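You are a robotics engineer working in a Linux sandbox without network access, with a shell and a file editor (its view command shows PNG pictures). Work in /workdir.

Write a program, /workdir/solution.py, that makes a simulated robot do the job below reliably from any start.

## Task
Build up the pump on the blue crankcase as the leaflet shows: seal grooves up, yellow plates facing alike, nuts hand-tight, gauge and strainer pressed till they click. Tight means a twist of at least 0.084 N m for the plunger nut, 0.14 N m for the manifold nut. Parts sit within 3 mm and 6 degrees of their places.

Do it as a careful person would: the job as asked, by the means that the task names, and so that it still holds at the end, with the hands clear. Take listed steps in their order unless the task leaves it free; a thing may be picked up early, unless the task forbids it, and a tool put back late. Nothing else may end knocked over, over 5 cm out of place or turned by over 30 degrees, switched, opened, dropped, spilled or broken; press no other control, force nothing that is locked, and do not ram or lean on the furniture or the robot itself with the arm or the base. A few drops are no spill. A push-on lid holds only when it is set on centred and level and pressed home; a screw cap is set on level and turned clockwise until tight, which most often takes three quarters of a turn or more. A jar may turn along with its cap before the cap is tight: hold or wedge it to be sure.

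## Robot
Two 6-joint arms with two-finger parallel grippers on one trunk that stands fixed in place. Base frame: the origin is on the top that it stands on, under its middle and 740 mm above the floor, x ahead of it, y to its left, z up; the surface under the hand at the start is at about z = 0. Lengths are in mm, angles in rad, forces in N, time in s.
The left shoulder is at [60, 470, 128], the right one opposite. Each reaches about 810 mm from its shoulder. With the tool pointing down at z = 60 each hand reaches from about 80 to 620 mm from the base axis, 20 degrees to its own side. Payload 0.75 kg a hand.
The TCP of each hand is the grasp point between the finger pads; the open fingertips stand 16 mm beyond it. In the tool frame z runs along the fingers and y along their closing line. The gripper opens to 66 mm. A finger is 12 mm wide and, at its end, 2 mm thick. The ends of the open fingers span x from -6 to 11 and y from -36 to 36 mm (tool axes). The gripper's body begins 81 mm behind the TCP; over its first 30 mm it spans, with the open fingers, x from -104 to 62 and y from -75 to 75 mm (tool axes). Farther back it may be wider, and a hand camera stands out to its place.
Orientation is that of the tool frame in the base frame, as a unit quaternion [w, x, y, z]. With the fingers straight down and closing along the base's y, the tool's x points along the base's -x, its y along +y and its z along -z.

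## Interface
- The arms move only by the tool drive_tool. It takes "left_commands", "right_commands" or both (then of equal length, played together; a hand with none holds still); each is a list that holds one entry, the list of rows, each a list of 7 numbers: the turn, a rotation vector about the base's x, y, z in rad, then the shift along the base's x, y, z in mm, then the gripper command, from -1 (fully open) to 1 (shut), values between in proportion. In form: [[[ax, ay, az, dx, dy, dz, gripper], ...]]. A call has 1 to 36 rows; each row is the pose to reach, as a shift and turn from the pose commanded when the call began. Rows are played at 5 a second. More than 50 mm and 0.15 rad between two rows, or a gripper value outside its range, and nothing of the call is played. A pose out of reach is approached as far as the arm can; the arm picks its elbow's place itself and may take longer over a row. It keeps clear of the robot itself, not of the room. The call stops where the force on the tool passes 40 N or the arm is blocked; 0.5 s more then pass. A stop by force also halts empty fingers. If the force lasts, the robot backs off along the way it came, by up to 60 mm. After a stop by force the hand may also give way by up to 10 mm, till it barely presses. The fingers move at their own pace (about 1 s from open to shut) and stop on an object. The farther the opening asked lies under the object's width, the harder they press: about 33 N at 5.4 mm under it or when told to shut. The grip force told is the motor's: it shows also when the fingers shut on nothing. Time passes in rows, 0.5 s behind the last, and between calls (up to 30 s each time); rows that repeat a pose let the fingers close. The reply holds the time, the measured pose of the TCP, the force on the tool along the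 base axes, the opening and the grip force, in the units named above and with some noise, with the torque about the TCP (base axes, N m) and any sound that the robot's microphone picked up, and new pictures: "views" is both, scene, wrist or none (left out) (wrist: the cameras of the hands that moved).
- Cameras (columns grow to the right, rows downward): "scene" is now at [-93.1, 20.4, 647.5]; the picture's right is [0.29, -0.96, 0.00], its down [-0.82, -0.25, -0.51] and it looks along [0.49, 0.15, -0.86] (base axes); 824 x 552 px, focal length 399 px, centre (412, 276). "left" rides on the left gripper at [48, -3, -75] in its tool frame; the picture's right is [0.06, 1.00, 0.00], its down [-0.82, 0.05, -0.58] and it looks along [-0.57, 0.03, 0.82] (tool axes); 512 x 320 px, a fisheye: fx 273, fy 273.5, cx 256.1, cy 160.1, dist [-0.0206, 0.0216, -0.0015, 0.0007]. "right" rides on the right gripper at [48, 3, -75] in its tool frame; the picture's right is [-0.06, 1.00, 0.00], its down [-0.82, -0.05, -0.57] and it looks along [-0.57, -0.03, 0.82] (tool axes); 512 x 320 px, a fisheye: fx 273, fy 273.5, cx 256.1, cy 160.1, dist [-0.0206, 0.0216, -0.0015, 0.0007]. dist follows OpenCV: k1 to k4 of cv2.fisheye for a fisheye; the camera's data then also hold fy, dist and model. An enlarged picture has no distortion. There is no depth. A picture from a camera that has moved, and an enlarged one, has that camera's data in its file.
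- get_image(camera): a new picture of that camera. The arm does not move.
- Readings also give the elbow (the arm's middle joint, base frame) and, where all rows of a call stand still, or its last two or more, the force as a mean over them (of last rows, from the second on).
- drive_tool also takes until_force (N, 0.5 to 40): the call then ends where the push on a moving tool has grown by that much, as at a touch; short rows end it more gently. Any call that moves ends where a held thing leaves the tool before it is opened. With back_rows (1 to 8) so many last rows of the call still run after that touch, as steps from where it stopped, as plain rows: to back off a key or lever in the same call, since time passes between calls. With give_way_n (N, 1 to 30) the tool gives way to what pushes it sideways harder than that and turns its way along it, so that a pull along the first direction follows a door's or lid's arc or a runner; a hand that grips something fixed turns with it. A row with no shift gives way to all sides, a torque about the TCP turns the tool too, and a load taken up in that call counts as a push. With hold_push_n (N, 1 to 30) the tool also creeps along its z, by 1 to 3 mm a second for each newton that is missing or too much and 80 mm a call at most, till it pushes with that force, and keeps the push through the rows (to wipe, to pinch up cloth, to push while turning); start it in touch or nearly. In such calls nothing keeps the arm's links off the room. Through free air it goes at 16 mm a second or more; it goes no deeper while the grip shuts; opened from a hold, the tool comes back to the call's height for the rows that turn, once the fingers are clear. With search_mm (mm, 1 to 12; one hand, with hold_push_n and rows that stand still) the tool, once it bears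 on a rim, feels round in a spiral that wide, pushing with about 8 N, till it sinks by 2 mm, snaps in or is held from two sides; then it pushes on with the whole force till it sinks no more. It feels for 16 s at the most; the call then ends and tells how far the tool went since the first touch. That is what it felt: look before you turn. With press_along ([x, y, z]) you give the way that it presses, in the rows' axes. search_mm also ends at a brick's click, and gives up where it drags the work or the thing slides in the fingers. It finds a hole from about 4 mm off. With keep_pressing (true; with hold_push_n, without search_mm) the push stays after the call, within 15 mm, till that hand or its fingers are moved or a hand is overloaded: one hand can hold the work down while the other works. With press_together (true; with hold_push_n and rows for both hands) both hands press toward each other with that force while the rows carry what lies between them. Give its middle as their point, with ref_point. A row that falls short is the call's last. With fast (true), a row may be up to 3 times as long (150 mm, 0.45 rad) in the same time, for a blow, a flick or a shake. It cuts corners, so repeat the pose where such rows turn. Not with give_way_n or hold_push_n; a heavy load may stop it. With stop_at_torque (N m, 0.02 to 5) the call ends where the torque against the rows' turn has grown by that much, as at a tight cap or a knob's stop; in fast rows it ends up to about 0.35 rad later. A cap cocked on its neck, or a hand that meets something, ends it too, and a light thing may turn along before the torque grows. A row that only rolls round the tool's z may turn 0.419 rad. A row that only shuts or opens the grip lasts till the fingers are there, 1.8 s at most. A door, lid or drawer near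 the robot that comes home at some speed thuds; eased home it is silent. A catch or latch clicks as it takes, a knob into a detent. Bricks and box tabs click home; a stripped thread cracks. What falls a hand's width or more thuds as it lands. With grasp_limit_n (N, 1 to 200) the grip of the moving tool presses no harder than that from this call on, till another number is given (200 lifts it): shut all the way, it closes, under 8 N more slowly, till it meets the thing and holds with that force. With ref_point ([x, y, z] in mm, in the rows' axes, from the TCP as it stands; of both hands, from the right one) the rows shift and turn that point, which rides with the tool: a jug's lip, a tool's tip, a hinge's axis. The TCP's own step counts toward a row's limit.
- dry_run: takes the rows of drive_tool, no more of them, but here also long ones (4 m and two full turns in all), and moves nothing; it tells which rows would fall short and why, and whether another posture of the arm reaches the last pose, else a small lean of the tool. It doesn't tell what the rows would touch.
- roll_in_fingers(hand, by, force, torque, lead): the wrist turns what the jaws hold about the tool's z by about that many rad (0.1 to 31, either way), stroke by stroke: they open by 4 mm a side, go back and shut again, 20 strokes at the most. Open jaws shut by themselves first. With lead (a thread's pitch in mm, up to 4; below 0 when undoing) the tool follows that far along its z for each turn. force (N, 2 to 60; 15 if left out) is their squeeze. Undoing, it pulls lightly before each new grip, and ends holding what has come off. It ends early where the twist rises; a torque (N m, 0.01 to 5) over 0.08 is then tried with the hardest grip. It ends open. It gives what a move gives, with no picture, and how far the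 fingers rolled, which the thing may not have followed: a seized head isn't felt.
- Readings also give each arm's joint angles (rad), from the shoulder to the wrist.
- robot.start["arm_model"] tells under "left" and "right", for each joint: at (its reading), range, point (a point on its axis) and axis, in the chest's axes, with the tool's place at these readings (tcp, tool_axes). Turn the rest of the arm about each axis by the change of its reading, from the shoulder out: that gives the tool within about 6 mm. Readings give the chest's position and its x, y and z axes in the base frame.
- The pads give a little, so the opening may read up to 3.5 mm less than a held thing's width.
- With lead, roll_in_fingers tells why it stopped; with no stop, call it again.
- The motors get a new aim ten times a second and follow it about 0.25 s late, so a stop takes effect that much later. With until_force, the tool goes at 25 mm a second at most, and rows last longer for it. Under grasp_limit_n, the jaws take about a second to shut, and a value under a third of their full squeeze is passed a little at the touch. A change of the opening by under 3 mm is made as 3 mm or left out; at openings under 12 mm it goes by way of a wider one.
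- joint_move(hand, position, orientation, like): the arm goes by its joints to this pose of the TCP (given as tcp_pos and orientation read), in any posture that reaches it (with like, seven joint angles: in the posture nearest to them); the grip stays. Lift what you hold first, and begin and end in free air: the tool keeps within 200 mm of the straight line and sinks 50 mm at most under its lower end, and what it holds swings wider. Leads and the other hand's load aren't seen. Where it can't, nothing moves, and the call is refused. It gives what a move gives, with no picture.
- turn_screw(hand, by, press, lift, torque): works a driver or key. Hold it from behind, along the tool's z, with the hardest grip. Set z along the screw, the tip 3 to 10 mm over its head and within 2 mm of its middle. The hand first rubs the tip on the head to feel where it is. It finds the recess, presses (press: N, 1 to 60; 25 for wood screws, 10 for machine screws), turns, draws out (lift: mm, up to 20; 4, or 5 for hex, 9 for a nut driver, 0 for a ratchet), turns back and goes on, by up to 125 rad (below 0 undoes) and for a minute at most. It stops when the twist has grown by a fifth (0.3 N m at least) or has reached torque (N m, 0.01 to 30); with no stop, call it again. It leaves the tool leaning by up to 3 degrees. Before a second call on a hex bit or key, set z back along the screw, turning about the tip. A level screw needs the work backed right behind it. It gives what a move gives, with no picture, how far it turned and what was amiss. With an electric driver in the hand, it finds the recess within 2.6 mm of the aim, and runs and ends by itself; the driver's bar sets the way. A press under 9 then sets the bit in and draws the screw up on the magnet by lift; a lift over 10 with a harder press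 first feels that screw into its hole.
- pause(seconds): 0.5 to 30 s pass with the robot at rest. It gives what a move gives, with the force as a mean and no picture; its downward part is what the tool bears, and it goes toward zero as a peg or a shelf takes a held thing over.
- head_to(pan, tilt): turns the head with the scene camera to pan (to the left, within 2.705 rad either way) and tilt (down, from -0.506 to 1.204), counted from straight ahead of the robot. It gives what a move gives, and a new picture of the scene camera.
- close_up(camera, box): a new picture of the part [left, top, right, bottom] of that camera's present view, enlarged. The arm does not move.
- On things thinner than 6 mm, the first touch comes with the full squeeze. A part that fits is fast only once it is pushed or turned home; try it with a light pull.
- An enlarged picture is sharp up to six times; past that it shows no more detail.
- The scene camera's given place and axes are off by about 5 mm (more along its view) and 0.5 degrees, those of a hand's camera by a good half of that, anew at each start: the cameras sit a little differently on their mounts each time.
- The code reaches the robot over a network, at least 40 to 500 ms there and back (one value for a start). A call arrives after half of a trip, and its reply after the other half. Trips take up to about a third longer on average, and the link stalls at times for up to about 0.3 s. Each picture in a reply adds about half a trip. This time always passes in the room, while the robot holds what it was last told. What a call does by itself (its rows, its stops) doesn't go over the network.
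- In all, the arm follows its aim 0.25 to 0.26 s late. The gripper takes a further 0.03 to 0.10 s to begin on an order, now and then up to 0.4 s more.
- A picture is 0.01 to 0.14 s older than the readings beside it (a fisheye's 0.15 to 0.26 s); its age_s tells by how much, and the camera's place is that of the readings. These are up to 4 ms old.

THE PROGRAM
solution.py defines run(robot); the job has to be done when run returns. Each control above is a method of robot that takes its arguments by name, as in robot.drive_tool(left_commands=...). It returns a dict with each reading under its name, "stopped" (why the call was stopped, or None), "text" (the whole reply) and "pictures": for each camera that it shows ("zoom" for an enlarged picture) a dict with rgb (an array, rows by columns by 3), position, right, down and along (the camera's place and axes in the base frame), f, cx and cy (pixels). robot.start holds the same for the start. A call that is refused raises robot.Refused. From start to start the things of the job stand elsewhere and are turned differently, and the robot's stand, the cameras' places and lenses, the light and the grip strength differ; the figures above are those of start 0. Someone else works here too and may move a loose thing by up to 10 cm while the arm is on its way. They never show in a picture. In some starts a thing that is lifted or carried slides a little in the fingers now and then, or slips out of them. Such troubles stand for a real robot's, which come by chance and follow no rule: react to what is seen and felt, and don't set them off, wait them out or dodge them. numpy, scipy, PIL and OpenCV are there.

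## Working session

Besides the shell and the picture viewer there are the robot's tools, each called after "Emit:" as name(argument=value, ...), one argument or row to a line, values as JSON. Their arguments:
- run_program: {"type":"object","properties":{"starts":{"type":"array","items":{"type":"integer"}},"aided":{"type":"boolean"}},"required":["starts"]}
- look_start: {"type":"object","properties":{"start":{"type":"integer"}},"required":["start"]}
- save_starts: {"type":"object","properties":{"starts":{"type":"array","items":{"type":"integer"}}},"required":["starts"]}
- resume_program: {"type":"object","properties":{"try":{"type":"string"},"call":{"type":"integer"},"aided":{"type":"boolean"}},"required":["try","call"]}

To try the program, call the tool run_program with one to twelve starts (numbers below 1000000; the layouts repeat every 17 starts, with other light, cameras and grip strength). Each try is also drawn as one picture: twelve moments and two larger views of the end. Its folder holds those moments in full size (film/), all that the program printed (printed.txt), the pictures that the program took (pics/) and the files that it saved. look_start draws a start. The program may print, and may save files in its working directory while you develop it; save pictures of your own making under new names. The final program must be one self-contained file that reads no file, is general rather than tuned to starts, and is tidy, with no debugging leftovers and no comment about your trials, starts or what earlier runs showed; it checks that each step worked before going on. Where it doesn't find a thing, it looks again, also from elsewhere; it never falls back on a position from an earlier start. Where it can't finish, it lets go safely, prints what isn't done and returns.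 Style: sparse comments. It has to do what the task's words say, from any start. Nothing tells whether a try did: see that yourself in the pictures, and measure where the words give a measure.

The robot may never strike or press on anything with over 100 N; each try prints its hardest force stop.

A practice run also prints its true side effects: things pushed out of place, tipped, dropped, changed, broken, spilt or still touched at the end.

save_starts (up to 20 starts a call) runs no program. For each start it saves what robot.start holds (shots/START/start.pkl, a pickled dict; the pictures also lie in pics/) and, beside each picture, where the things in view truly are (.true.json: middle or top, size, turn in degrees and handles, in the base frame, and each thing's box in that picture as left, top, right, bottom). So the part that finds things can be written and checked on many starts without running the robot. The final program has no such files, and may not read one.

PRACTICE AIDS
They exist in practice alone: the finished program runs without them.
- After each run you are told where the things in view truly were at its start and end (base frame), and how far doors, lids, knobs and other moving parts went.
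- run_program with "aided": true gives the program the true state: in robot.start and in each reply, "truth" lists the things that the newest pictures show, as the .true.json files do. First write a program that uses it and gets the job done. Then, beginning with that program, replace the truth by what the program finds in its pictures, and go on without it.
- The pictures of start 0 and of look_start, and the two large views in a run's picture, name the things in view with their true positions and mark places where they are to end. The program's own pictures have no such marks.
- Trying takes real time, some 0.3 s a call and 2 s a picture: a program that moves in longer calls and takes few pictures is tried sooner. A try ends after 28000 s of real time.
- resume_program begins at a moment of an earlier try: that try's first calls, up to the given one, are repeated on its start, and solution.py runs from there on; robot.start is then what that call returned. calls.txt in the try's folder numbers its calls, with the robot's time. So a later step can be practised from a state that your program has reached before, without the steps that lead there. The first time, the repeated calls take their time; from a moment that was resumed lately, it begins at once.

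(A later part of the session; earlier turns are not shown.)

```bash
cd /workdir; cat dev/p1_core.py dev/p2_parts.py
```

```text
"""Builds the plunger pump on the blue crankcase. Lengths in mm, angles in rad."""
import itertools

import cv2
import numpy as np
from scipy.spatial.transform import Rotation

UP = np.array([0.0, 0.0, 1.0])


class Trouble(Exception):
    """A step did not work."""


# ---------------------------------------------------------------- frames

def vec(*values):
    return np.array(values, float)


def norm(v):
    return float(np.linalg.norm(v))


def unit(v):
    return v / (norm(v) + 1e-18)


def wrap(angle, period=2 * np.pi):
    return (angle + period / 2) % period - period / 2


def rot_x(a):
    return np.array([[1, 0, 0], [0, np.cos(a), -np.sin(a)], [0, np.sin(a), np.cos(a)]])


def rot_y(a):
    return np.array([[np.cos(a), 0, np.sin(a)], [0, 1, 0], [-np.sin(a), 0, np.cos(a)]])


def rot_z(a):
    return np.array([[np.cos(a), -np.sin(a), 0], [np.sin(a), np.cos(a), 0], [0, 0, 1]])


def turn(w):
    return cv2.Rodrigues(np.array(w, float))[0]


def turn_of(R):
    axis, cosine = vec(R[2, 1] - R[1, 2], R[0, 2] - R[2, 0], R[1, 0] - R[0, 1]) / 2, (np.trace(R) - 1) / 2
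    return unit(axis) * np.arctan2(norm(axis), cosine) if cosine > -0.9 else Rotation.from_matrix(R).as_rotvec()


def turn_onto(a, b):
    """The least rotation that takes direction a to direction b."""
    axis = np.cross(a, b)
    return turn(unit(axis) * np.arctan2(norm(axis), a @ b))


def frame(p=(0, 0, 0), R=np.eye(3)):
    T = np.eye(4)
    T[:3, :3], T[:3, 3] = R, p
    return T


def inv(T):
    return frame(-T[:3, :3].T @ T[:3, 3], T[:3, :3].T)


def carry(T, points):
    return np.asarray(points, float) @ T[:3, :3].T + T[:3, 3]


def shifted(T, by):
    return frame(T[:3, 3] + by, T[:3, :3])


def spun(pose, angles):
    return [pose @ frame(R=rot_z(angle)) for angle in angles]


def nudge(x):
    return frame(x[:3], turn(x[3:]))


def nudge_of(T):
    return np.r_[T[:3, 3], turn_of(T[:3, :3])]


def yaw_of(T):
    return float(np.arctan2(T[1, 0], T[0, 0]))


def tilt_of(T):
    return float(np.arccos(np.clip(T[2, 2], -1, 1)))


def facing(yaw, pitch=0.0, roll=0.0):
    """Tool axes with the fingers down and the camera looking along yaw; pitch lowers the camera's side."""
    return rot_z(yaw) @ np.diag([-1.0, 1.0, -1.0]) @ rot_y(-pitch) @ rot_x(roll)


# ---------------------------------------------------------------- shapes

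class Shape:
    """Edges to look for, and the solids that may hide them."""

    def __init__(self):
        self.points, self.tangents = np.zeros((0, 3)), np.zeros((0, 3))
        self.posts, self.blocks, self.domes = [], [], []

    def add(self, points, tangents):
        self.points, self.tangents = np.vstack([self.points, points]), np.vstack([self.tangents, tangents])
        return self

    def ring(self, r, z, at=(0, 0), count=36):
        a = (np.arange(count) + 0.5) * 2 * np.pi / count
        c, s = np.cos(a), np.sin(a)
        return self.add(np.c_[at[0] + r * c, at[1] + r * s, z + 0 * a], np.c_[-s, c, 0 * a])

    def line(self, a, b, gap=4.0):
        a, b = np.array(a, float), np.array(b, float)
        count = max(2, round(norm(b - a) / gap))
        t = (np.arange(count)[:, None] + 0.5) / count
        return self.add(a + (b - a) * t, np.tile(unit(b - a), (count, 1)))

    def outline(self, half_x, half_y, z, corner, gap=4.0):
        for s in (-1, 1):
            self.line((s * half_x, corner - half_y, z), (s * half_x, half_y - corner, z), gap)
            self.line((corner - half_x, s * half_y, z), (half_x - corner, s * half_y, z), gap)
        return self

    def post(self, r, z0, z1, at=(0, 0), sides=0):
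        """An upright cylinder; sides is the number of edge points on each flank."""
        self.posts.append((at[0], at[1], r, z0, z1, sides))
        return self

    def hexagon(self, across, z0, z1):
        """A prism with flats toward +y and -y."""
        corners = [across / np.sqrt(3) * vec(np.cos(a), np.sin(a), 0) for a in np.arange(7) * np.pi / 3]
        for a, b in zip(corners, corners[1:]):
            self.line(a + z0 * UP, b + z0 * UP, across / 9).line(a + z0 * UP, a + (z1 - 0.7) * UP, (z1 - z0) / 5)
            self.line(a + (z1 - 0.35) * UP, b + (z1 - 0.35) * UP, across / 9)
        return self.post(across / 2, z0, z1 - 0.5)

    def dome(self, r, z, rise):
        self.domes.append((r, z, rise))
        return self.post(0.85 * r, z, z + 0.5 * rise).post(0.5 * r, z, z + 0.85 * rise)

    def block(self, low, high):
        self.blocks.append((np.array(low, float), np.array(high, float)))
        return self

    def join(self, other, at=(0, 0, 0), edges=True):
        if edges:
            self.add(other.points + at, other.tangents)
        for x, y, r, z0, z1, sides in other.posts:
            self.post(r, z0 + at[2], z1 + at[2], (x + at[0], y + at[1]), sides * edges)
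        for low, high in other.blocks:
            self.block(low + at, high + at)
        return self

    def squashed(self, scale):
        """Pressed along y to this share of its width, and bulging along x."""
        shape, stretch = Shape(), vec(1.25 - 0.25 * scale, scale, 1)
        shape.posts = [(x, y, r * scale, *rest) for x, y, r, *rest in self.posts]
        return shape.add(self.points * stretch, self.tangents * stretch)

    def hides(self, points, eye, slack=0.25):
        ray = eye - points + 1e-9
        hidden = np.zeros(len(points), bool)
        a = (ray[:, :2] ** 2).sum(1)
        for x, y, r, z0, z1, _ in self.posts:
            off = points[:, :2] - (x, y)
            b = (off * ray[:, :2]).sum(1)
            d = b * b - a * ((off ** 2).sum(1) - (r - slack) ** 2)
            root = np.sqrt(np.maximum(d, 0))
            t0, t1 = (z0 + slack - points[:, 2]) / ray[:, 2], (z1 - slack - points[:, 2]) / ray[:, 2]
            enter = np.maximum(np.maximum((-b - root) / a, np.minimum(t0, t1)), 0)
            hidden |= (d > 0) & (np.minimum(np.minimum((root - b) / a, np.maximum(t0, t1)), 1) > enter)
        for low, high in self.blocks:
            t0, t1 = (low + slack - points) / ray, (high - slack - points) / ray
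            hidden |= np.minimum(np.maximum(t0, t1).min(1), 1) > np.maximum(np.minimum(t0, t1).max(1), 0)
        return hidden

    def edges(self, eye):
        points, tangents = [self.points], [self.tangents]
        for x, y, r, z0, z1, sides in self.posts:
            away = np.hypot(eye[0] - x, eye[1] - y)
            if sides and away > 1.5 * r:
                for s in (-1, 1):
                    a = np.arctan2(eye[1] - y, eye[0] - x) + s * np.arccos(r / away)
                    z = z0 + (z1 - z0) * (np.arange(sides) + 0.5) / sides
                    points.append(np.c_[x + r * np.cos(a) + 0 * z, y + r * np.sin(a) + 0 * z, z])
                    tangents.append(np.tile(UP, (sides, 1)))
        for r, z, rise in self.domes:
            way = unit((eye - z * UP) / (r, r, rise))
            side = unit(np.cross(way, UP))
            a = np.linspace(0.25, np.pi - 0.25, 14)[:, None]
            points.append((np.cos(a) * side + np.sin(a) * np.cross(side, way)) * (r, r, rise) + z * UP)
            tangents.append((np.cos(a) * np.cross(side, way) - np.sin(a) * side) * (r, r, rise))
        points, tangents = np.vstack(points), np.vstack(tangents)
        seen = ~self.hides(points, eye)
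        return points[seen], tangents[seen]


# ---------------------------------------------------------------- pictures

def picture_pose(picture):
    u, _, v = np.linalg.svd(np.array([picture["right"], picture["down"], picture["along"]], float).T)
    return frame(picture["position"], u @ v)


def pick_up(image, uv):
    uv = np.atleast_2d(uv).astype(np.float32)
    flat = uv[None] if uv.ndim == 2 else uv
    out = cv2.remap(image, flat[..., 0], flat[..., 1], cv2.INTER_LINEAR, borderMode=cv2.BORDER_REPLICATE)
    return out[0] if uv.ndim == 2 else out


def direction_field(image, floor=0.02):
    """Per pixel, the doubled edge direction, of length near 1 on a clear edge."""
    gx, gy = cv2.Sobel(image, -1, 1, 0) / 8, cv2.Sobel(image, -1, 0, 1) / 8
    xx, xy, yy = (gx * gx).sum(2), (gx * gy).sum(2), (gy * gy).sum(2)
    scale = xx + yy + floor ** 2
    return (xx - yy) / scale, 2 * xy / scale


class Fit:
    def __init__(self, pose, information, share, count):
        self.pose, self.information, self.share, self.count = pose, information, share, count


class View:
    """An undistorted picture and the pose of its camera."""

    def __init__(self, picture, pose=None):
        self.rgb = np.ascontiguousarray(picture["rgb"][..., :3])
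        self.f, self.centre = picture["f"], vec(picture["cx"], picture["cy"]) - 0.5
        self.pose = picture_pose(picture) if pose is None else pose
        self.image = cv2.GaussianBlur(np.sqrt(self.rgb.astype(np.float32) / 255), (0, 0), 0.7)
        self.open = np.zeros(self.rgb.shape[:2], np.float32)
        self.open[3:-3, 3:-3] = 1
        self.fields = {}

    @property
    def eye(self):
        return self.pose[:3, 3]

    def pixels(self, local):
        return self.f * local[..., :2] / np.maximum(local[..., 2:], 1e-3) + self.centre

    def project(self, points):
        return self.pixels(carry(inv(self.pose), points))

    def onto(self, uv, z):
        ray = self.pose[:3, :3] @ np.r_[(np.asarray(uv) - self.centre) / self.f, 1]
        return self.eye + ray * (z - self.eye[2]) / ray[2]

    def shows(self, uv):
        return pick_up(self.open, uv) > 0.99

    def cover(self, points, margin=3):
        """Marks the hull of these points as hidden."""
        uv = np.clip(self.project(points), -1e4, 1e4).astype(np.int32)
        hull = cv2.convexHull(uv)
        cv2.fillConvexPoly(self.open, hull, 0)
        cv2.polylines(self.open, [hull], True, 0, 2 * margin)
        self.fields = {}

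    def from_above(self, image, low, size, z, cell):
        """The image as it falls on the plane z; rows run along y, columns along x."""
        K = np.array([[self.f, 0, self.centre[0]], [0, self.f, self.centre[1]], [0, 0, 1]])
        H = K @ inv(self.pose)[:3] @ np.array([[cell, 0, low[0]], [0, cell, low[1]], [0, 0, z], [0, 0, 1]])
        return cv2.warpPerspective(image, H, tuple(int(s) for s in size), flags=cv2.INTER_LINEAR | cv2.WARP_INVERSE_MAP)

    def tints(self, table=None):
        """Per pixel, how much redder, yellower and brighter than the wood it is; table marks where wood is expected."""
        log = np.log(cv2.GaussianBlur(self.image, (0, 0), 0.5) + 0.02)
        tints = np.dstack([log[..., 0] - log[..., 1], log[..., 1] - log[..., 2], log.mean(2)])
        sample = tints[::3, ::3][(self.open if table is None else table)[::3, ::3] > 0]
        warm = sample[(sample[:, 0] > 0.02) & (sample[:, 1] > 0.07) & (sample[:, 2] > -0.8)]
        return tints - np.median(warm if len(warm) > 50 else tints.reshape(-1, 3), axis=0)

    def trace(self, shape, pose):
        """The shape's visible edge points, their pixels and the edge normals there."""
        to_camera = inv(self.pose) @ pose
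        points, tangents = shape.edges(inv(to_camera)[:3, 3])
        uv = self.pixels(carry(to_camera, points))
        along = self.pixels(carry(to_camera, points + 0.01 * tangents)) - uv
        along /= np.linalg.norm(along, axis=1, keepdims=True) + 1e-12
        return points, uv, np.c_[-along[:, 1], along[:, 0]]

    def search(self, shape, pose, radius, plane=None):
        """Slides the shape by up to radius mm, square to plane or to the view, to where its edges match best."""
        points, uv, normals = self.trace(shape, pose)
        depth = carry(inv(self.pose) @ pose, points)[:, 2].mean()
        shrink = 1.25 ** max(0, round(np.log(self.f / depth / 1.5) / np.log(1.25)))
        size = (np.array(self.rgb.shape[1::-1]) / shrink).astype(int)
        scale = size / np.array(self.rgb.shape[1::-1])
        r = int(radius * self.f / depth / shrink) + 1
        if shrink not in self.fields:
            small = cv2.GaussianBlur(cv2.resize(self.image, size, interpolation=cv2.INTER_AREA), (0, 0), 0.7)
            clear = cv2.resize(self.open, size, interpolation=cv2.INTER_AREA)
            self.fields[shrink] = [cv2.GaussianBlur(field, (0, 0), 0.8) * clear for field in direction_field(small)]
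        fields = [cv2.copyMakeBorder(field, *[2 * r + 2] * 4, cv2.BORDER_CONSTANT) for field in self.fields[shrink]]
        votes = np.zeros((2 * r + 1, 2 * r + 1), np.float32)
        for (u, v), (x, y) in zip(np.round((uv + 0.5) * scale - 0.5).astype(int) + r + 2, normals):
            if 0 <= u < fields[0].shape[1] - 2 * r and 0 <= v < fields[0].shape[0] - 2 * r:
                window = np.s_[v:v + 2 * r + 1, u:u + 2 * r + 1]
                votes += (x * x - y * y) * fields[0][window] + 2 * x * y * fields[1][window]
        row, column = np.unravel_index(votes.argmax(), votes.shape)
        slide = np.r_[(vec(column, row) - r) / scale * depth / self.f, 0]
        slide, sight = self.pose[:3, :3] @ slide, carry(pose, points).mean(0) - self.eye
        return shifted(pose, slide if plane is None else slide - (sight + slide) * (slide @ plane) / ((sight + slide) @ plane))

    def nearest_edges(self, uv, normals, reach):
        steps = np.arange(-reach - 1, reach + 1.01, 0.5)
        line = uv[:, None] + steps[None, :, None] * normals[:, None]
        across = normals[:, None, ::-1] * (1.5, -1.5)
        profile = sum(pick_up(self.image, line + k * across) for k in (-1, 0, 1)) / 3
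        slope, steps = np.linalg.norm(profile[:, 2:] - profile[:, :-2], axis=2), steps[1:-1]
        peak = (slope[:, 1:-1] > slope[:, 2:]) & (slope[:, 1:-1] >= slope[:, :-2])
        merit = peak * np.minimum(slope[:, 1:-1], 0.07) * np.exp(-0.5 * (steps[1:-1] / (0.7 * reach)) ** 2)
        k, i = np.arange(len(uv)), merit.argmax(1) + 1
        a, b, c = slope[k, i - 1], slope[k, i], slope[k, i + 1]
        offset = steps[i] + 0.25 * (a - c) / np.minimum(a - 2 * b + c, -1e-6)
        strength = np.clip((b - 0.012) / 0.03, 0, 1) * (merit.max(1) > 0)
        return np.where(strength > 0, offset, 0), strength

    def fit(self, shape, pose, spread, prior=None, reaches=(8, 5, 3, 2)):
        """Moves the pose till the shape's edges lie on the picture's; spread is the doubt about prior."""
        prior = pose if prior is None else prior
        stiffness = np.diag(1 / np.array(spread, float) ** 2)
        for reach in reaches:
            points, uv, normals = self.trace(shape, pose)
            keep = self.shows(uv) if len(uv) else []
            if np.sum(keep) < 6:
                return Fit(pose, np.zeros((6, 6)), 0.0, 0)
            points, uv, normals = points[keep], uv[keep], normals[keep]
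            offset, strength = self.nearest_edges(uv, normals, reach)
            goal, soft = (uv * normals).sum(1) + offset, max(0.6, reach / 4)
            for step in range(5):
                to_camera = inv(self.pose) @ pose
                local = carry(to_camera, points)
                miss = goal - (self.pixels(local) * normals).sum(1)
                pull = np.c_[normals, -(normals * local[:, :2]).sum(1) / local[:, 2]] * self.f / local[:, 2:]
                pull = pull @ to_camera[:3, :3]
                J = np.c_[pull, np.cross(points, pull)]
                weight = strength / (1 + (miss / (soft * max(1, 3 - step))) ** 2) / (2 * soft) ** 2
                information = J.T @ (J * weight[:, None])
                gradient = J.T @ (weight * miss) + stiffness @ nudge_of(inv(pose) @ prior)
                pose = pose @ nudge(np.linalg.solve(information + stiffness, gradient))
        matched = strength * (np.abs(miss) < 1.2)
        return Fit(pose, information, float(matched.mean()), float(matched.sum()))

    def best_fit(self, shape, poses, spread):
        fits = [self.fit(shape, pose, spread, reaches=(14, 10, 6, 4, 3, 2)) for pose in poses]
        return max(fits, key=lambda fit: fit.count)

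    def locate(self, shape, pose, radius, spread, turns=(0,), enough=0.7, plane=None):
        """Search and fit, from the pose turned (about plane or the view) by each of turns till one fits well."""
        best = None
        for angle in turns:
            axis = unit(pose[:3, 3] - self.eye) if plane is None else plane
            start = frame(pose[:3, 3], turn(angle * axis) @ pose[:3, :3])
            fit = self.fit(shape, self.search(shape, start, radius, plane), spread, reaches=(14, 10, 6, 4, 3, 2))
            best = fit if best is None or fit.count > best.count else best
            if best.share > enough:
                break
        return best


# ---------------------------------------------------------------- the pump

DECK, ROD_TOP, STUD_TOP = 82.0, 121.4, 146.3
RODS, STUDS = (-42.0, 0.0, 42.0), (-76.0, 76.0)


def crankcase_shape():
    """The bare crankcase: y along the row of rods, the yellow plate toward -x."""
    shape = Shape().outline(25.7, 89.6, DECK, 6).outline(50, 115, 8, 4, gap=6)
    shape.block((-25.5, -89, 0), (25.5, 89, DECK - 1.2)).block((-45, -80, 0), (45, 80, 60))
    shape.block((-10, -115, 27), (10, 0, 52)).block((-50, -115, 0), (50, 115, 8))
    for x in (-38, 38):
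        shape.post(7, 8, 14, (x, -103)).post(7, 8, 14, (x, 103))
    for y in RODS:
        shape.ring(12.5, DECK, (0, y), 24).ring(3, ROD_TOP, (0, y), 10).post(3.9, DECK - 2, ROD_TOP - 2, (0, y), 8)
    for y in STUDS:
        shape.ring(3, STUD_TOP, (0, y), 10).post(3.85, DECK, STUD_TOP - 3, (0, y), 12)
    return shape


def manifold_shape():
    """Lying along y as it sits on the pump: the red port toward -y."""
    shape = Shape().block((-19, -62, 0), (19, 62, 52)).block((-11.4, -76, 0), (11.4, 76, 52))
    shape.block((-22, -50, 28), (22, 50, 44))
    a = (np.arange(14) + 0.5) * np.pi / 14
    for s in (-1, 1):
        shape.ring(12.4, 52, (0, 21 * s), 28).ring(5.05, 52, (0, 21 * s), 16).ring(6.4, 52, (0, 21 * s), 16)
        shape.ring(4.4, 52, (0, 76 * s), 16).post(11.4, 0, 52, (0, 76 * s)).line((19.05 * s, -52, 52), (19.05 * s, 52, 52))
        shape.add(np.c_[11.4 * np.cos(a), s * (76 + 11.4 * np.sin(a)), 52 + 0 * a], np.c_[-np.sin(a), s * np.cos(a), 0 * a])
        for x in (-11.4, 11.4):
            shape.line((x, 65 * s, 52), (x, 76 * s, 52), 3)
    return shape


def turned(rings, *posts):
    shape = Shape()
    for r, z in rings:
        shape.ring(r, z, count=int(np.clip(3 * r, 12, 36)))
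    for r, z0, z1, sides in posts:
        shape.post(r, z0, z1, sides=sides)
    return shape


def dome_nut(across, height, r, rise):
    return Shape().hexagon(across, 0, height).ring(r, height).dome(r, height, rise)


class Kind:
    """A sort of part. It is gripped across width at the height hold, with the force squeeze, by a hand that may lean."""

    def __init__(self, name, colour, shape, width, height, hold, squeeze, lean=0.4, flats=0):
        self.name, self.colour, self.shape, self.width, self.height = name, colour, shape, width, height
        self.hold, self.squeeze, self.lean, self.flats = hold, squeeze, lean, flats
        self.girth, self.size = width, max(height, 2 * np.abs(shape.points[:, :2]).max())


OIL_SEAL = Kind("oil seal", "black", turned([(12, 8.54), (9.42, 9), (5.34, 9), (12, 0.6), (7.84, 8.3)], (12, 0, 8.4, 4)),
                24, 9, 6.2, 10)
PLUNGER = Kind("ceramic plunger", "white", turned([(8, 29), (7.2, 30), (4.23, 30), (8, 0.45)], (8, 0, 29, 10)), 16, 30, 19, 20)
PLUNGER_NUT = Kind("plunger nut", "brass", dome_nut(13, 9.3, 6.2, 3.2), 13, 12.6, 5, 20, lean=0, flats=6)
HOUSING = Kind("seal housing", "brass",
               turned([(14, 11.25), (13.32, 12), (8.35, 12), (14, 6.85), (14, 4), (14, 0.15)], (14, 0, 11.2, 4)), 28, 12, 6.5, 20)
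WATER_SEAL = Kind("water seal", "green",
                  turned([(12, 8.7), (11.38, 9.3), (8.9, 9.25), (8.09, 9.25), (11.9, 0.7)], (12, 0, 8.4, 4)), 24, 9.3, 5.8, 10)
MANIFOLD = Kind("pump manifold", "steel", manifold_shape(), 40, 52, 34, 200, flats=2)
CAP_NUT = Kind("manifold nut", "steel", dome_nut(19, 13.8, 8.9, 5.5), 19, 19.3, 6.5, 25, lean=0, flats=6)
GAUGE = Kind("gauge", "white", turned([(20, 44.5), (17.5, 45), (1.75, 43.5), (19, 26.4)], (19, 26.4, 42, 8), (20, 41, 44.4, 0),
                                      (4.9, 0, 26, 0)), 39, 45, 35, 30, lean=0.8)
STRAINER = Kind("strainer", "blue", turned([(11, 12.4), (10.7, 33.5), (7.45, 33.5), (4.9, 0.8), (4.9, 5.6), (4.9, 7.2)],
                                           (11, 12.6, 33, 10), (4.9, 0, 12.4, 6)), 22, 33.5, 23, 30, lean=0.8)
KINDS = (OIL_SEAL, PLUNGER, PLUNGER_NUT, HOUSING, WATER_SEAL, MANIFOLD, CAP_NUT, GAUGE, STRAINER)


class Part:
    """A loose part; the origin of its pose is the middle of its foot. It may stand in for another in a plan."""

    def __init__(self, kind, pose, merit=1.0, instead=None):
        self.kind, self.pose, self.merit, self.instead = kind, pose, merit, instead

    @property
    def middle(self):
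        return carry(self.pose, UP * self.kind.height / 2)

    @property
    def posture(self):
        """1 upright, 0 on its side, -1 upside down."""
        return round(self.pose[2, 2])

    def level_pose(self):
        """The pose made exactly upright or, for a part on its side, exactly level with its x down."""
        if self.posture:
            R = turn_onto(self.pose[:3, 2], self.posture * UP) @ self.pose[:3, :3]
        else:
            R = rot_z(np.arctan2(self.pose[1, 2], self.pose[0, 2])) @ rot_y(np.pi / 2)
        return frame(self.middle, R) @ frame(-UP * self.kind.height / 2)


class Seat:
    """A part's place on the pump: its foot at the height z, with the fingers above floor.

    On the way down the foot meets its rod or hole at the height entry, and is surely on once it is bite lower."""

    def __init__(self, kind, y, z, floor, entry, bite):
        self.kind, self.y, self.z, self.floor, self.entry, self.bite = kind, y, z, floor, entry, bite
        self.pose = frame((0, y, z))


def unlike_wood(tints):
    red, yellow, bright = np.moveaxis(tints, -1, 0)
    return (np.abs(red) > 0.045) | (np.abs(yellow) > 0.075) | (bright < -0.42)


def blueness(image):
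    return image[..., 2] - np.maximum(image[..., 0], image[..., 1] - 0.02)
```

```bash
cd /workdir; cat dev/p3_arm.py
```

```text
# ---------------------------------------------------------------- arms

UPPER_ARM, ELBOW_OFFSET, FOREARM, HAND = 305.85, 0.19596, 300.0, 199.8
JOINT_LOW = vec(-3.0, -1.75, 0.42, -2.6, 0.25, -2.93)
JOINT_HIGH = vec(3.0, 1.17, 3.0, 2.6, 2.12, 2.93)
JOINT_STIFFNESS = vec(50, 135, 170, 65, 80, 17) * 1000   # N mm / rad
JOINT_STICTION = vec(5.5, 9.5, 6, 1.9, 2.3, 5) / 1000    # how far a joint trails its aim
JOINT_JITTER = vec(2.2, 2.5, 2.5, 1.2, 1.5, 2) / 1000    # the scatter that moving a joint adds
TIP = 16.0
WIDEST = 66.0
# One finger's cross-sections from tip to root: z, x from, x to, y from, y to (y outward from its pad).
FINGER = ((16.2, -1.5, 8.5, 0, 2.5), (-17, -13.5, 15.5, 3, 17), (-31, -18, 19, 4, 22), (-48, -25, 29, 6, 27), (-67, -25, 29, 6, 27))


def finger_corners(width, side, sections):
    return np.array([(x, side * (width / 2 + y), z) for z, x0, x1, y0, y1 in sections for x in (x0, x1) for y in (y0, y1)])


def box_points(low, high, gap=6):
    axes = [np.linspace(a, b, int(np.ceil((b - a) / gap)) + 1) for a, b in zip(low, high)]
    grid = np.stack(np.meshgrid(*axes), -1).reshape(-1, 3)
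    return grid[((grid == low) | (grid == high)).any(1)]


def finger_points(width):
    points = []
    for z in np.arange(TIP, -67, -4):
        x0, x1, y0, y1 = (np.interp(-z, [-s[0] for s in FINGER], [s[k] for s in FINGER]) for k in (1, 2, 3, 4))
        points += [(x, side * (width / 2 + y), z) for side in (-1, 1) for x in np.linspace(x0, x1, 5) for y in (y0, y1)]
    return np.array(points)


# The rail, the body, the camera, the bracket opposite it, and the wrist.
HAND_POINTS = np.vstack([
    box_points((-16, -75, -95), (21, 75, -67)), box_points((-32, -40, -110), (32, 40, -67), 9),
    box_points((30, -12, -100), (63, 12, -70)), box_points((-104, -26, -135), (-32, 26, -83), 9),
    box_points((-40, -40, -230), (40, 40, -110), 20)])
# What the robot keeps away from the foot of its arm.
HAND_BODY = np.vstack([box_points((-30, -75, -95), (30, 75, -67), 30), box_points((-10, -30, -60), (10, 30, TIP), 40)])


def finger_edges(width):
    shape = Shape()
    for side in (-1, 1):
        def at(x, y, z):
            return x, side * (width / 2 + y), z
        shape.line(at(8.7, 2.93, 14.57), at(12.46, 11.01, -4), 1.0)
        shape.line(at(7.8, -0.08, 16.18), at(-0.6, -0.1, 16.18), 0.7)
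        shape.line(at(-1.6, -0.05, 15.4), at(-8.63, 1.92, -4), 1.0)
    return shape


class Arm:
    """One arm: its kinematics, their calibration by the hand camera, and moves that allow for stiction."""

    def __init__(self, link, name):
        self.link, self.name = link, name
        self.sign = -1 if name == "left" else 1
        self.shoulder = vec(60, -470 * self.sign, 128)
        s = -self.sign
        axes = np.array([[0.0594 * s, 0.9982, 0.0009 * s], [-0.8168, 0.0491 * s, -0.5748], [-0.5738, 0.0334 * s, 0.8183]])
        self.mount = picture_pose(dict(position=(47.55, -2.82 * s, -74.97), right=axes[0], down=axes[1], along=axes[2]))
        self.lens = link.robot.start["pictures"][name]
        # Joint zeros, joint flex, camera mount (shift, turn), shoulder place.
        self.errors = np.zeros(19)
        self.doubt = np.diag(np.r_[[0.025] * 6, [0.003] * 2, [0.006] * 2, [2.5] * 3, [0.005] * 3, 6, 6, 3] ** 2)
        self.grip = -1.0
        self.read()
        self.aim = self.q.copy()

    # Kinematics as the readings have them.

    def forward(self, q):
        swing = rot_z(self.sign * q[0])
        forearm = swing @ rot_y(q[1] + q[2])
        R = forearm @ rot_z(self.sign * q[3]) @ rot_y(q[4]) @ rot_z(self.sign * q[5])
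        wrist = self.shoulder + swing @ rot_y(q[1] + ELBOW_OFFSET)[:, 2] * UPPER_ARM + forearm[:, 2] * FOREARM
        return frame(wrist + R[:, 2] * HAND, R)

    def inverse(self, T):
        """Joint angles for a pose; out of reach, those of the stretched arm."""
        w = T[:3, 3] - T[:3, 2] * HAND - self.shoulder
        bend = np.arccos(np.clip((w @ w - UPPER_ARM ** 2 - FOREARM ** 2) / (2 * UPPER_ARM * FOREARM), -1, 1))
        lean = np.arctan2(np.hypot(w[0], w[1]), w[2])
        lean -= np.arctan2(FOREARM * np.sin(bend), UPPER_ARM + FOREARM * np.cos(bend))
        swing = np.arctan2(w[1], w[0])
        M = (rot_z(swing) @ rot_y(lean + bend)).T @ T[:3, :3]
        return vec(self.sign * swing, lean - ELBOW_OFFSET, bend + ELBOW_OFFSET, self.sign * np.arctan2(M[1, 2], M[0, 2]),
                   np.arccos(np.clip(M[2, 2], -1, 1)), self.sign * np.arctan2(M[2, 1], -M[2, 0]))

    def jacobian(self, q):
        T = self.forward(q)
        moved = [self.forward(q + 1e-5 * e) for e in np.eye(6)]
        return np.array([np.r_[M[:3, 3] - T[:3, 3], turn_of(M[:3, :3] @ T[:3, :3].T)] for M in moved]).T / 1e-5

    # Kinematics with the errors found so far.

    def slip(self, q, errors):
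        forearm = rot_y(q[1] + q[2])
        wrist = forearm @ rot_z(self.sign * q[3])
        moment = np.cross((wrist @ rot_y(q[4]))[:, 2], -0.9 * UP)
        elbow = moment[1] + 4.7 * np.sin(q[1] + q[2])
        load = vec(elbow + 8.2 * np.sin(q[1] + ELBOW_OFFSET), elbow, self.sign * moment @ forearm[:, 2], moment @ wrist[:, 1])
        return errors[:6] + np.r_[0, errors[6:10] * load, 0]

    def tool(self, q=None, errors=None):
        q, errors = self.q if q is None else q, self.errors if errors is None else errors
        return shifted(self.forward(q + self.slip(q, errors)), errors[16:])

    def camera(self, q=None, errors=None):
        errors = self.errors if errors is None else errors
        return self.tool(q, errors) @ shifted(self.mount, errors[10:13]) @ frame(R=turn(errors[13:16]))

    def joints(self, T):
        q = self.inverse(shifted(T, -self.errors[16:]))
        return q - self.slip(q - self.slip(q, self.errors), self.errors)

    def margin(self, T):
        """How far the pose is from the arm's limits, in rad; 100 mm from its own foot count as one."""
        q = self.joints(T)
        body = carry(self.forward(q), HAND_BODY)
        from_foot = np.maximum(np.linalg.norm(body[:, :2] - self.shoulder[:2], axis=1) - 108, body[:, 2] - 170)
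        return min((q - JOINT_LOW).min(), (JOINT_HIGH - q).min(), from_foot.min() / 100)

    def reaches(self, T, spare=0.0):
        return self.margin(T) > spare

    def learn(self, predict, seen, information, floor):
        """Kalman update from a thing's pose in the camera; predict gives that pose for a set of errors."""
        noise = np.linalg.inv(information + 1e-4 * np.eye(6)) + np.diag(np.array(floor, float) ** 2)
        errors = self.errors
        for _ in range(2):
            miss = nudge_of(inv(seen) @ predict(errors))
            H = np.array([nudge_of(inv(seen) @ predict(errors + 1e-5 * e)) - miss for e in np.eye(19)]).T / 1e-5
            gain = self.doubt @ H.T @ np.linalg.inv(H @ self.doubt @ H.T + noise)
            errors = self.errors + gain @ (H @ (errors - self.errors) - miss)
        self.errors, self.doubt = errors, self.doubt - gain @ H @ self.doubt

    # Readings.

    def reading(self, what):
        return self.link.reply[f"{self.name}_{what}"]

    def read(self):
        """Joint angles, refined by the finer reading of the tool's pose."""
        q = np.delete(np.array(self.reading("joint angles"), float), 2)
        w, x, y, z = self.reading("orientation")
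        T, weight = self.forward(q), vec(10, 10, 10, 1000, 1000, 1000)
        miss = np.r_[self.reading("tcp_pos") - T[:3, 3], turn_of(Rotation.from_quat([x, y, z, w]).as_matrix() @ T[:3, :3].T)]
        A = np.vstack([self.jacobian(q) * weight[:, None], 1000 * np.eye(6)])
        self.q = q + np.linalg.lstsq(A, np.r_[miss * weight, np.zeros(6)], rcond=None)[0]
        self.width = float(self.reading("gripper_width"))

    def look(self, point, radius):
        """An enlarged hand picture that holds the ball of this radius round the point."""
        x, y, z = carry(inv(self.camera()), point)
        off_axis = np.arctan2(np.hypot(x, y), z)
        u, v = vec(self.lens["cx"], self.lens["cy"]) + self.lens["f"] * off_axis * unit(vec(x, y))
        rows, columns = self.lens["rgb"].shape[:2]
        half = np.clip(self.lens["f"] * np.arctan2(radius, norm((x, y, z))) + max(0, -v), 42, 215)
        u, v = np.clip(u, half, columns - half), np.clip(v, 4, rows - 4)
        box = [int(u - half), int(v - 4), int(u + half), int(v + 4)]
        picture = self.link.robot.close_up(camera=self.name, box=box)["pictures"]["zoom"]
        q = self.inverse(picture_pose(picture) @ inv(self.mount))
        view = View(picture, self.camera(q))
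        view.q, view.tool = q, self.tool(q)
        return view

    def learn_mount(self, view):
        """Learns where the camera sits from the empty fingers in its picture."""
        fit = view.locate(finger_edges(self.width), view.tool, 8, (3, 3, 3, 0.004, 0.004, 0.004))
        if fit.share > 0.7:
            self.learn(lambda errors: inv(self.camera(view.q, errors)) @ self.tool(view.q, errors),
                       inv(view.pose) @ fit.pose, fit.information, (0.3, 0.3, 0.3, 0.01, 0.01, 0.01))

    def mask_fingers(self, view, width=None):
        for side in (-1, 1):
            for k in range(3):
                corners = finger_corners(self.width if width is None else width, side, FINGER[k:k + 2])
                view.cover(carry(view.tool, corners), margin=int(3 + view.f / 150))

    # Motion.

    def play(self, aims, grips=None, **options):
        """Plays joint aims as rows of drive_tool. Returns why it was stopped, if it was."""
        grips = [self.grip] * len(aims) if grips is None else grips
        while aims:
            start, rows = self.forward(self.aim), []
            for aim, grip in zip(aims[:36], grips):
                T = self.forward(aim)
                w = turn_of(T[:3, :3] @ start[:3, :3].T)
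                rows.append([*map(float, w), *map(float, T[:3, 3] - start[:3, 3]), float(grip)])
                if norm(w) > 2.8:
                    break
            self.link.call("drive_tool", **{f"{self.name}_commands": [rows]}, views="none", **options)
            self.aim, self.grip = aims[len(rows) - 1], grips[len(rows) - 1]
            aims, grips = aims[len(rows):], grips[len(rows):]
            short = "out of reach" in self.link.reply.get("text", "")
            if self.link.reply.get("stopped") or short:
                self.aim = self.q.copy()
                return self.link.reply.get("stopped") or "out of reach"
        return None

    def bearing(self, point):
        return float(np.arctan2(point[1] - self.shoulder[1], point[0] - self.shoulder[0]))

    def leant(self, T, spare=0.05):
        """The pose, with the hand leant toward the shoulder as far as it takes to reach it; else None."""
        axis = rot_z(self.bearing(T[:3, 3]))[:, 1]
        for lean in np.arange(0, 1.2, 0.06):
            for sign in (-1, 1):
                pose = frame(T[:3, 3], turn(sign * lean * axis) @ T[:3, :3])
                if self.reaches(pose, spare):
                    return pose
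        return None

    def path(self, start, goal, pace):
        """Joint angles along an arc round the shoulder; the wrist rolls the way its joint allows."""
        first, last = self.joints(start), self.joints(goal)
        ways = [self.bearing(T[:3, 3]) for T in (start, goal)]
        a, b = (frame(R=rot_z(-way)) @ shifted(T, -self.shoulder) for way, T in zip(ways, (start, goal)))
        swing = turn_of(turn_onto(a[:3, 2], b[:3, 2]))
        count = max(norm(goal[:3, 3] - start[:3, 3]) / pace, np.abs(last - first).max() / 0.1, 1)
        count = int(np.ceil(1.3 * count + 1 if pace > 10 else count))
        shares = np.arange(1, count + 1) / count
        path = []
        for t in shares - (pace > 10) * 0.6 * np.sin(2 * np.pi * shares) / (2 * np.pi):
            T = frame(a[:3, 3] + t * (b[:3, 3] - a[:3, 3]), turn(t * swing) @ a[:3, :3])
            q = self.joints(frame(self.shoulder, rot_z(ways[0] + t * (ways[1] - ways[0]))) @ T)
            path.append(np.r_[q[:5], first[5] + t * (last[5] - first[5])])
        return path

    def spaced(self, aims):
        """Adds rows in between wherever two aims lie too far apart for one row."""
        out, last = [], self.aim
        for aim in aims:
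            step = nudge_of(inv(self.forward(last)) @ self.forward(aim))
            count = int(max(norm(step[:3]) / 45, norm(step[3:]) / 0.135, np.abs(aim - last).max() / 0.2)) + 1
            out += [last + (aim - last) * k / count for k in range(1, count + 1)]
            last = aim
        return out

    def move(self, *goals, pace=32.0, rest=0, free=True, **options):
        """Moves through poses. With free, nothing is touched and the joints' lag is learnt."""
        path, start, before = [], self.tool(), self.q.copy()
        for goal in goals:
            path += self.path(start, goal, pace)
            start = goal
        aims, way, last = [], np.zeros(6), before.copy()
        for q, ahead in zip(path, path[2:] + path[-1:] * 2):
            moving = np.abs(ahead - last) > 0.0015
            way, last = np.where(moving, np.sign(ahead - last), way), np.where(moving, q, last)
            aims.append(q + way * JOINT_STICTION)
        stopped = self.play(self.spaced(aims) + aims[-1:] * rest, **options)
        if free and not stopped:
            self.learn_lag(before, way, np.abs(path[-1] - before) > 0.03)
        return stopped

    def learn_lag(self, before, way, slid=False):
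        """Puts each joint's aim where its lag shows it to be: the true aim can't be read."""
        slid = slid | ((self.q - before) * way > 0.0012)
        error = self.q + way * JOINT_STICTION - self.aim
        trailing = self.aim + np.where(np.abs(error) > 0.006, 0.85, 0.4) * error
        stuck = np.clip(self.aim, self.q - 0.75 * JOINT_STICTION, self.q + 0.75 * JOINT_STICTION)
        self.aim = np.where(slid, trailing, stuck)

    def miss(self, goal, point):
        """The shift of a point of the tool, and the turn, that are left to the goal."""
        T = self.tool()
        return np.r_[carry(goal, point) - carry(T, point), turn_of(goal[:3, :3] @ T[:3, :3].T)]

    def lever(self, point):
        J = self.jacobian(self.q)
        J[:3] += np.cross(J[3:].T, self.tool()[:3, :3] @ point).T
        return J

    def inch(self, goal, point, leeway, free=True):
        """A small step toward the goal, by those joints that make it with the least jitter."""
        leeway = leeway * (1, 1, 0.8, 0.6, 0.6, 0.6)
        J, miss = self.lever(point) / leeway[:, None], self.miss(goal, point) / leeway
        best, least = None, np.inf
        for chosen in list(itertools.product((0, 1), repeat=6))[1:]:
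            step = np.linalg.lstsq(J * chosen, miss, rcond=None)[0] * chosen
            cost = norm(J @ step - miss) ** 2 + norm(J * chosen * JOINT_JITTER) ** 2
            if cost < least:
                best, least = step, cost
        before, way = self.q.copy(), np.sign(best)
        stopped = self.play(self.spaced([self.q + best + way * JOINT_STICTION]) + [self.q + best + way * JOINT_STICTION])
        if free and not stopped:
            self.learn_lag(before, way)
        return stopped

    def settle(self, goal, point, leeway, tries=8):
        """Inches till a point of the tool is within the leeway: level, in height, in tilt and in yaw."""
        leeway = np.repeat(leeway, (2, 1, 2, 1))
        for k in range(tries + 1):
            miss = self.miss(goal, point) / leeway
            if max(norm(miss[:2]), abs(miss[2]), norm(miss[3:5]), abs(miss[5])) < 1 + 0.12 * max(0, k - 2):
                say("    settled", k, miss * leeway * (1, 1, 1, 1e3, 1e3, 1e3))  #DBG
                return True
            if k == tries or self.inch(goal, point, leeway):
                say("    NOT settled", k, miss * leeway * (1, 1, 1, 1e3, 1e3, 1e3))  #DBG
                return False

    def lower(self, goal, point, leeway):
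        """Inches down, pushing with a few newtons at most. Returns the height left to go."""
        leeway, stalled = np.repeat(leeway, (2, 1, 2, 1)), 0
        left = -self.miss(goal, point)[2]
        while left > 0.8 and stalled < 3:
            step = min(left, 3) + 2.5 * stalled
            if self.inch(shifted(goal, (left - step) * UP), point, leeway, free=False):
                stalled = 3
            before, left = left, -self.miss(goal, point)[2]
            stalled = stalled + 1 if before - left < 0.5 else 0
            say("    lower", self.miss(goal, point)[:3], self.reading("wrist_force"))  #DBG
        return left

    def strain(self, force, point):
        """How far the aims must lead the joints for a point of the tool to push down with this force."""
        torque = self.lever(point)[2] * -force
        return torque / JOINT_STIFFNESS + np.clip(torque / JOINT_STIFFNESS, -0.5 * JOINT_STICTION, 0.5 * JOINT_STICTION)

    def press(self, force, point):
        """Pushes down with about this force, then rests. Tells whether something clicked."""
        lead = self.strain(force, point)
        count = int(force / 2.5) + 1
        self.play([self.q + lead * k / count for k in range(1, count + 1)] + [self.q + lead] * 3)
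        clicked = self.link.heard("click")
        say("    press", force, self.reading("wrist_force"), self.tool()[:3, 3], clicked)  #DBG
        self.play(self.spaced([self.q.copy()]))
        return clicked or self.link.heard("click")

    def jaws(self, width, rows=1, **options):
        """Works the fingers, with the arm at rest where it is."""
        aims = self.spaced([self.q.copy()]) + [self.q.copy()] * rows
        self.play(aims, [self.grip] * (len(aims) - rows) + [np.clip(1 - 2 * width / WIDEST, -1, 1)] * rows, **options)


class Link:
    """The robot, its latest readings and its two arms."""

    def __init__(self, robot):
        self.robot, self.reply = robot, robot.start
        self.arms = [Arm(self, "left"), Arm(self, "right")]

    def call(self, control, **arguments):
        self.reply = getattr(self.robot, control)(**arguments)
        for arm in self.arms:
            arm.read()
        return self.reply

    def heard(self, sound):
        return any(sound in line for line in self.reply.get("text", "").lower().splitlines() if "sound" in line)
```

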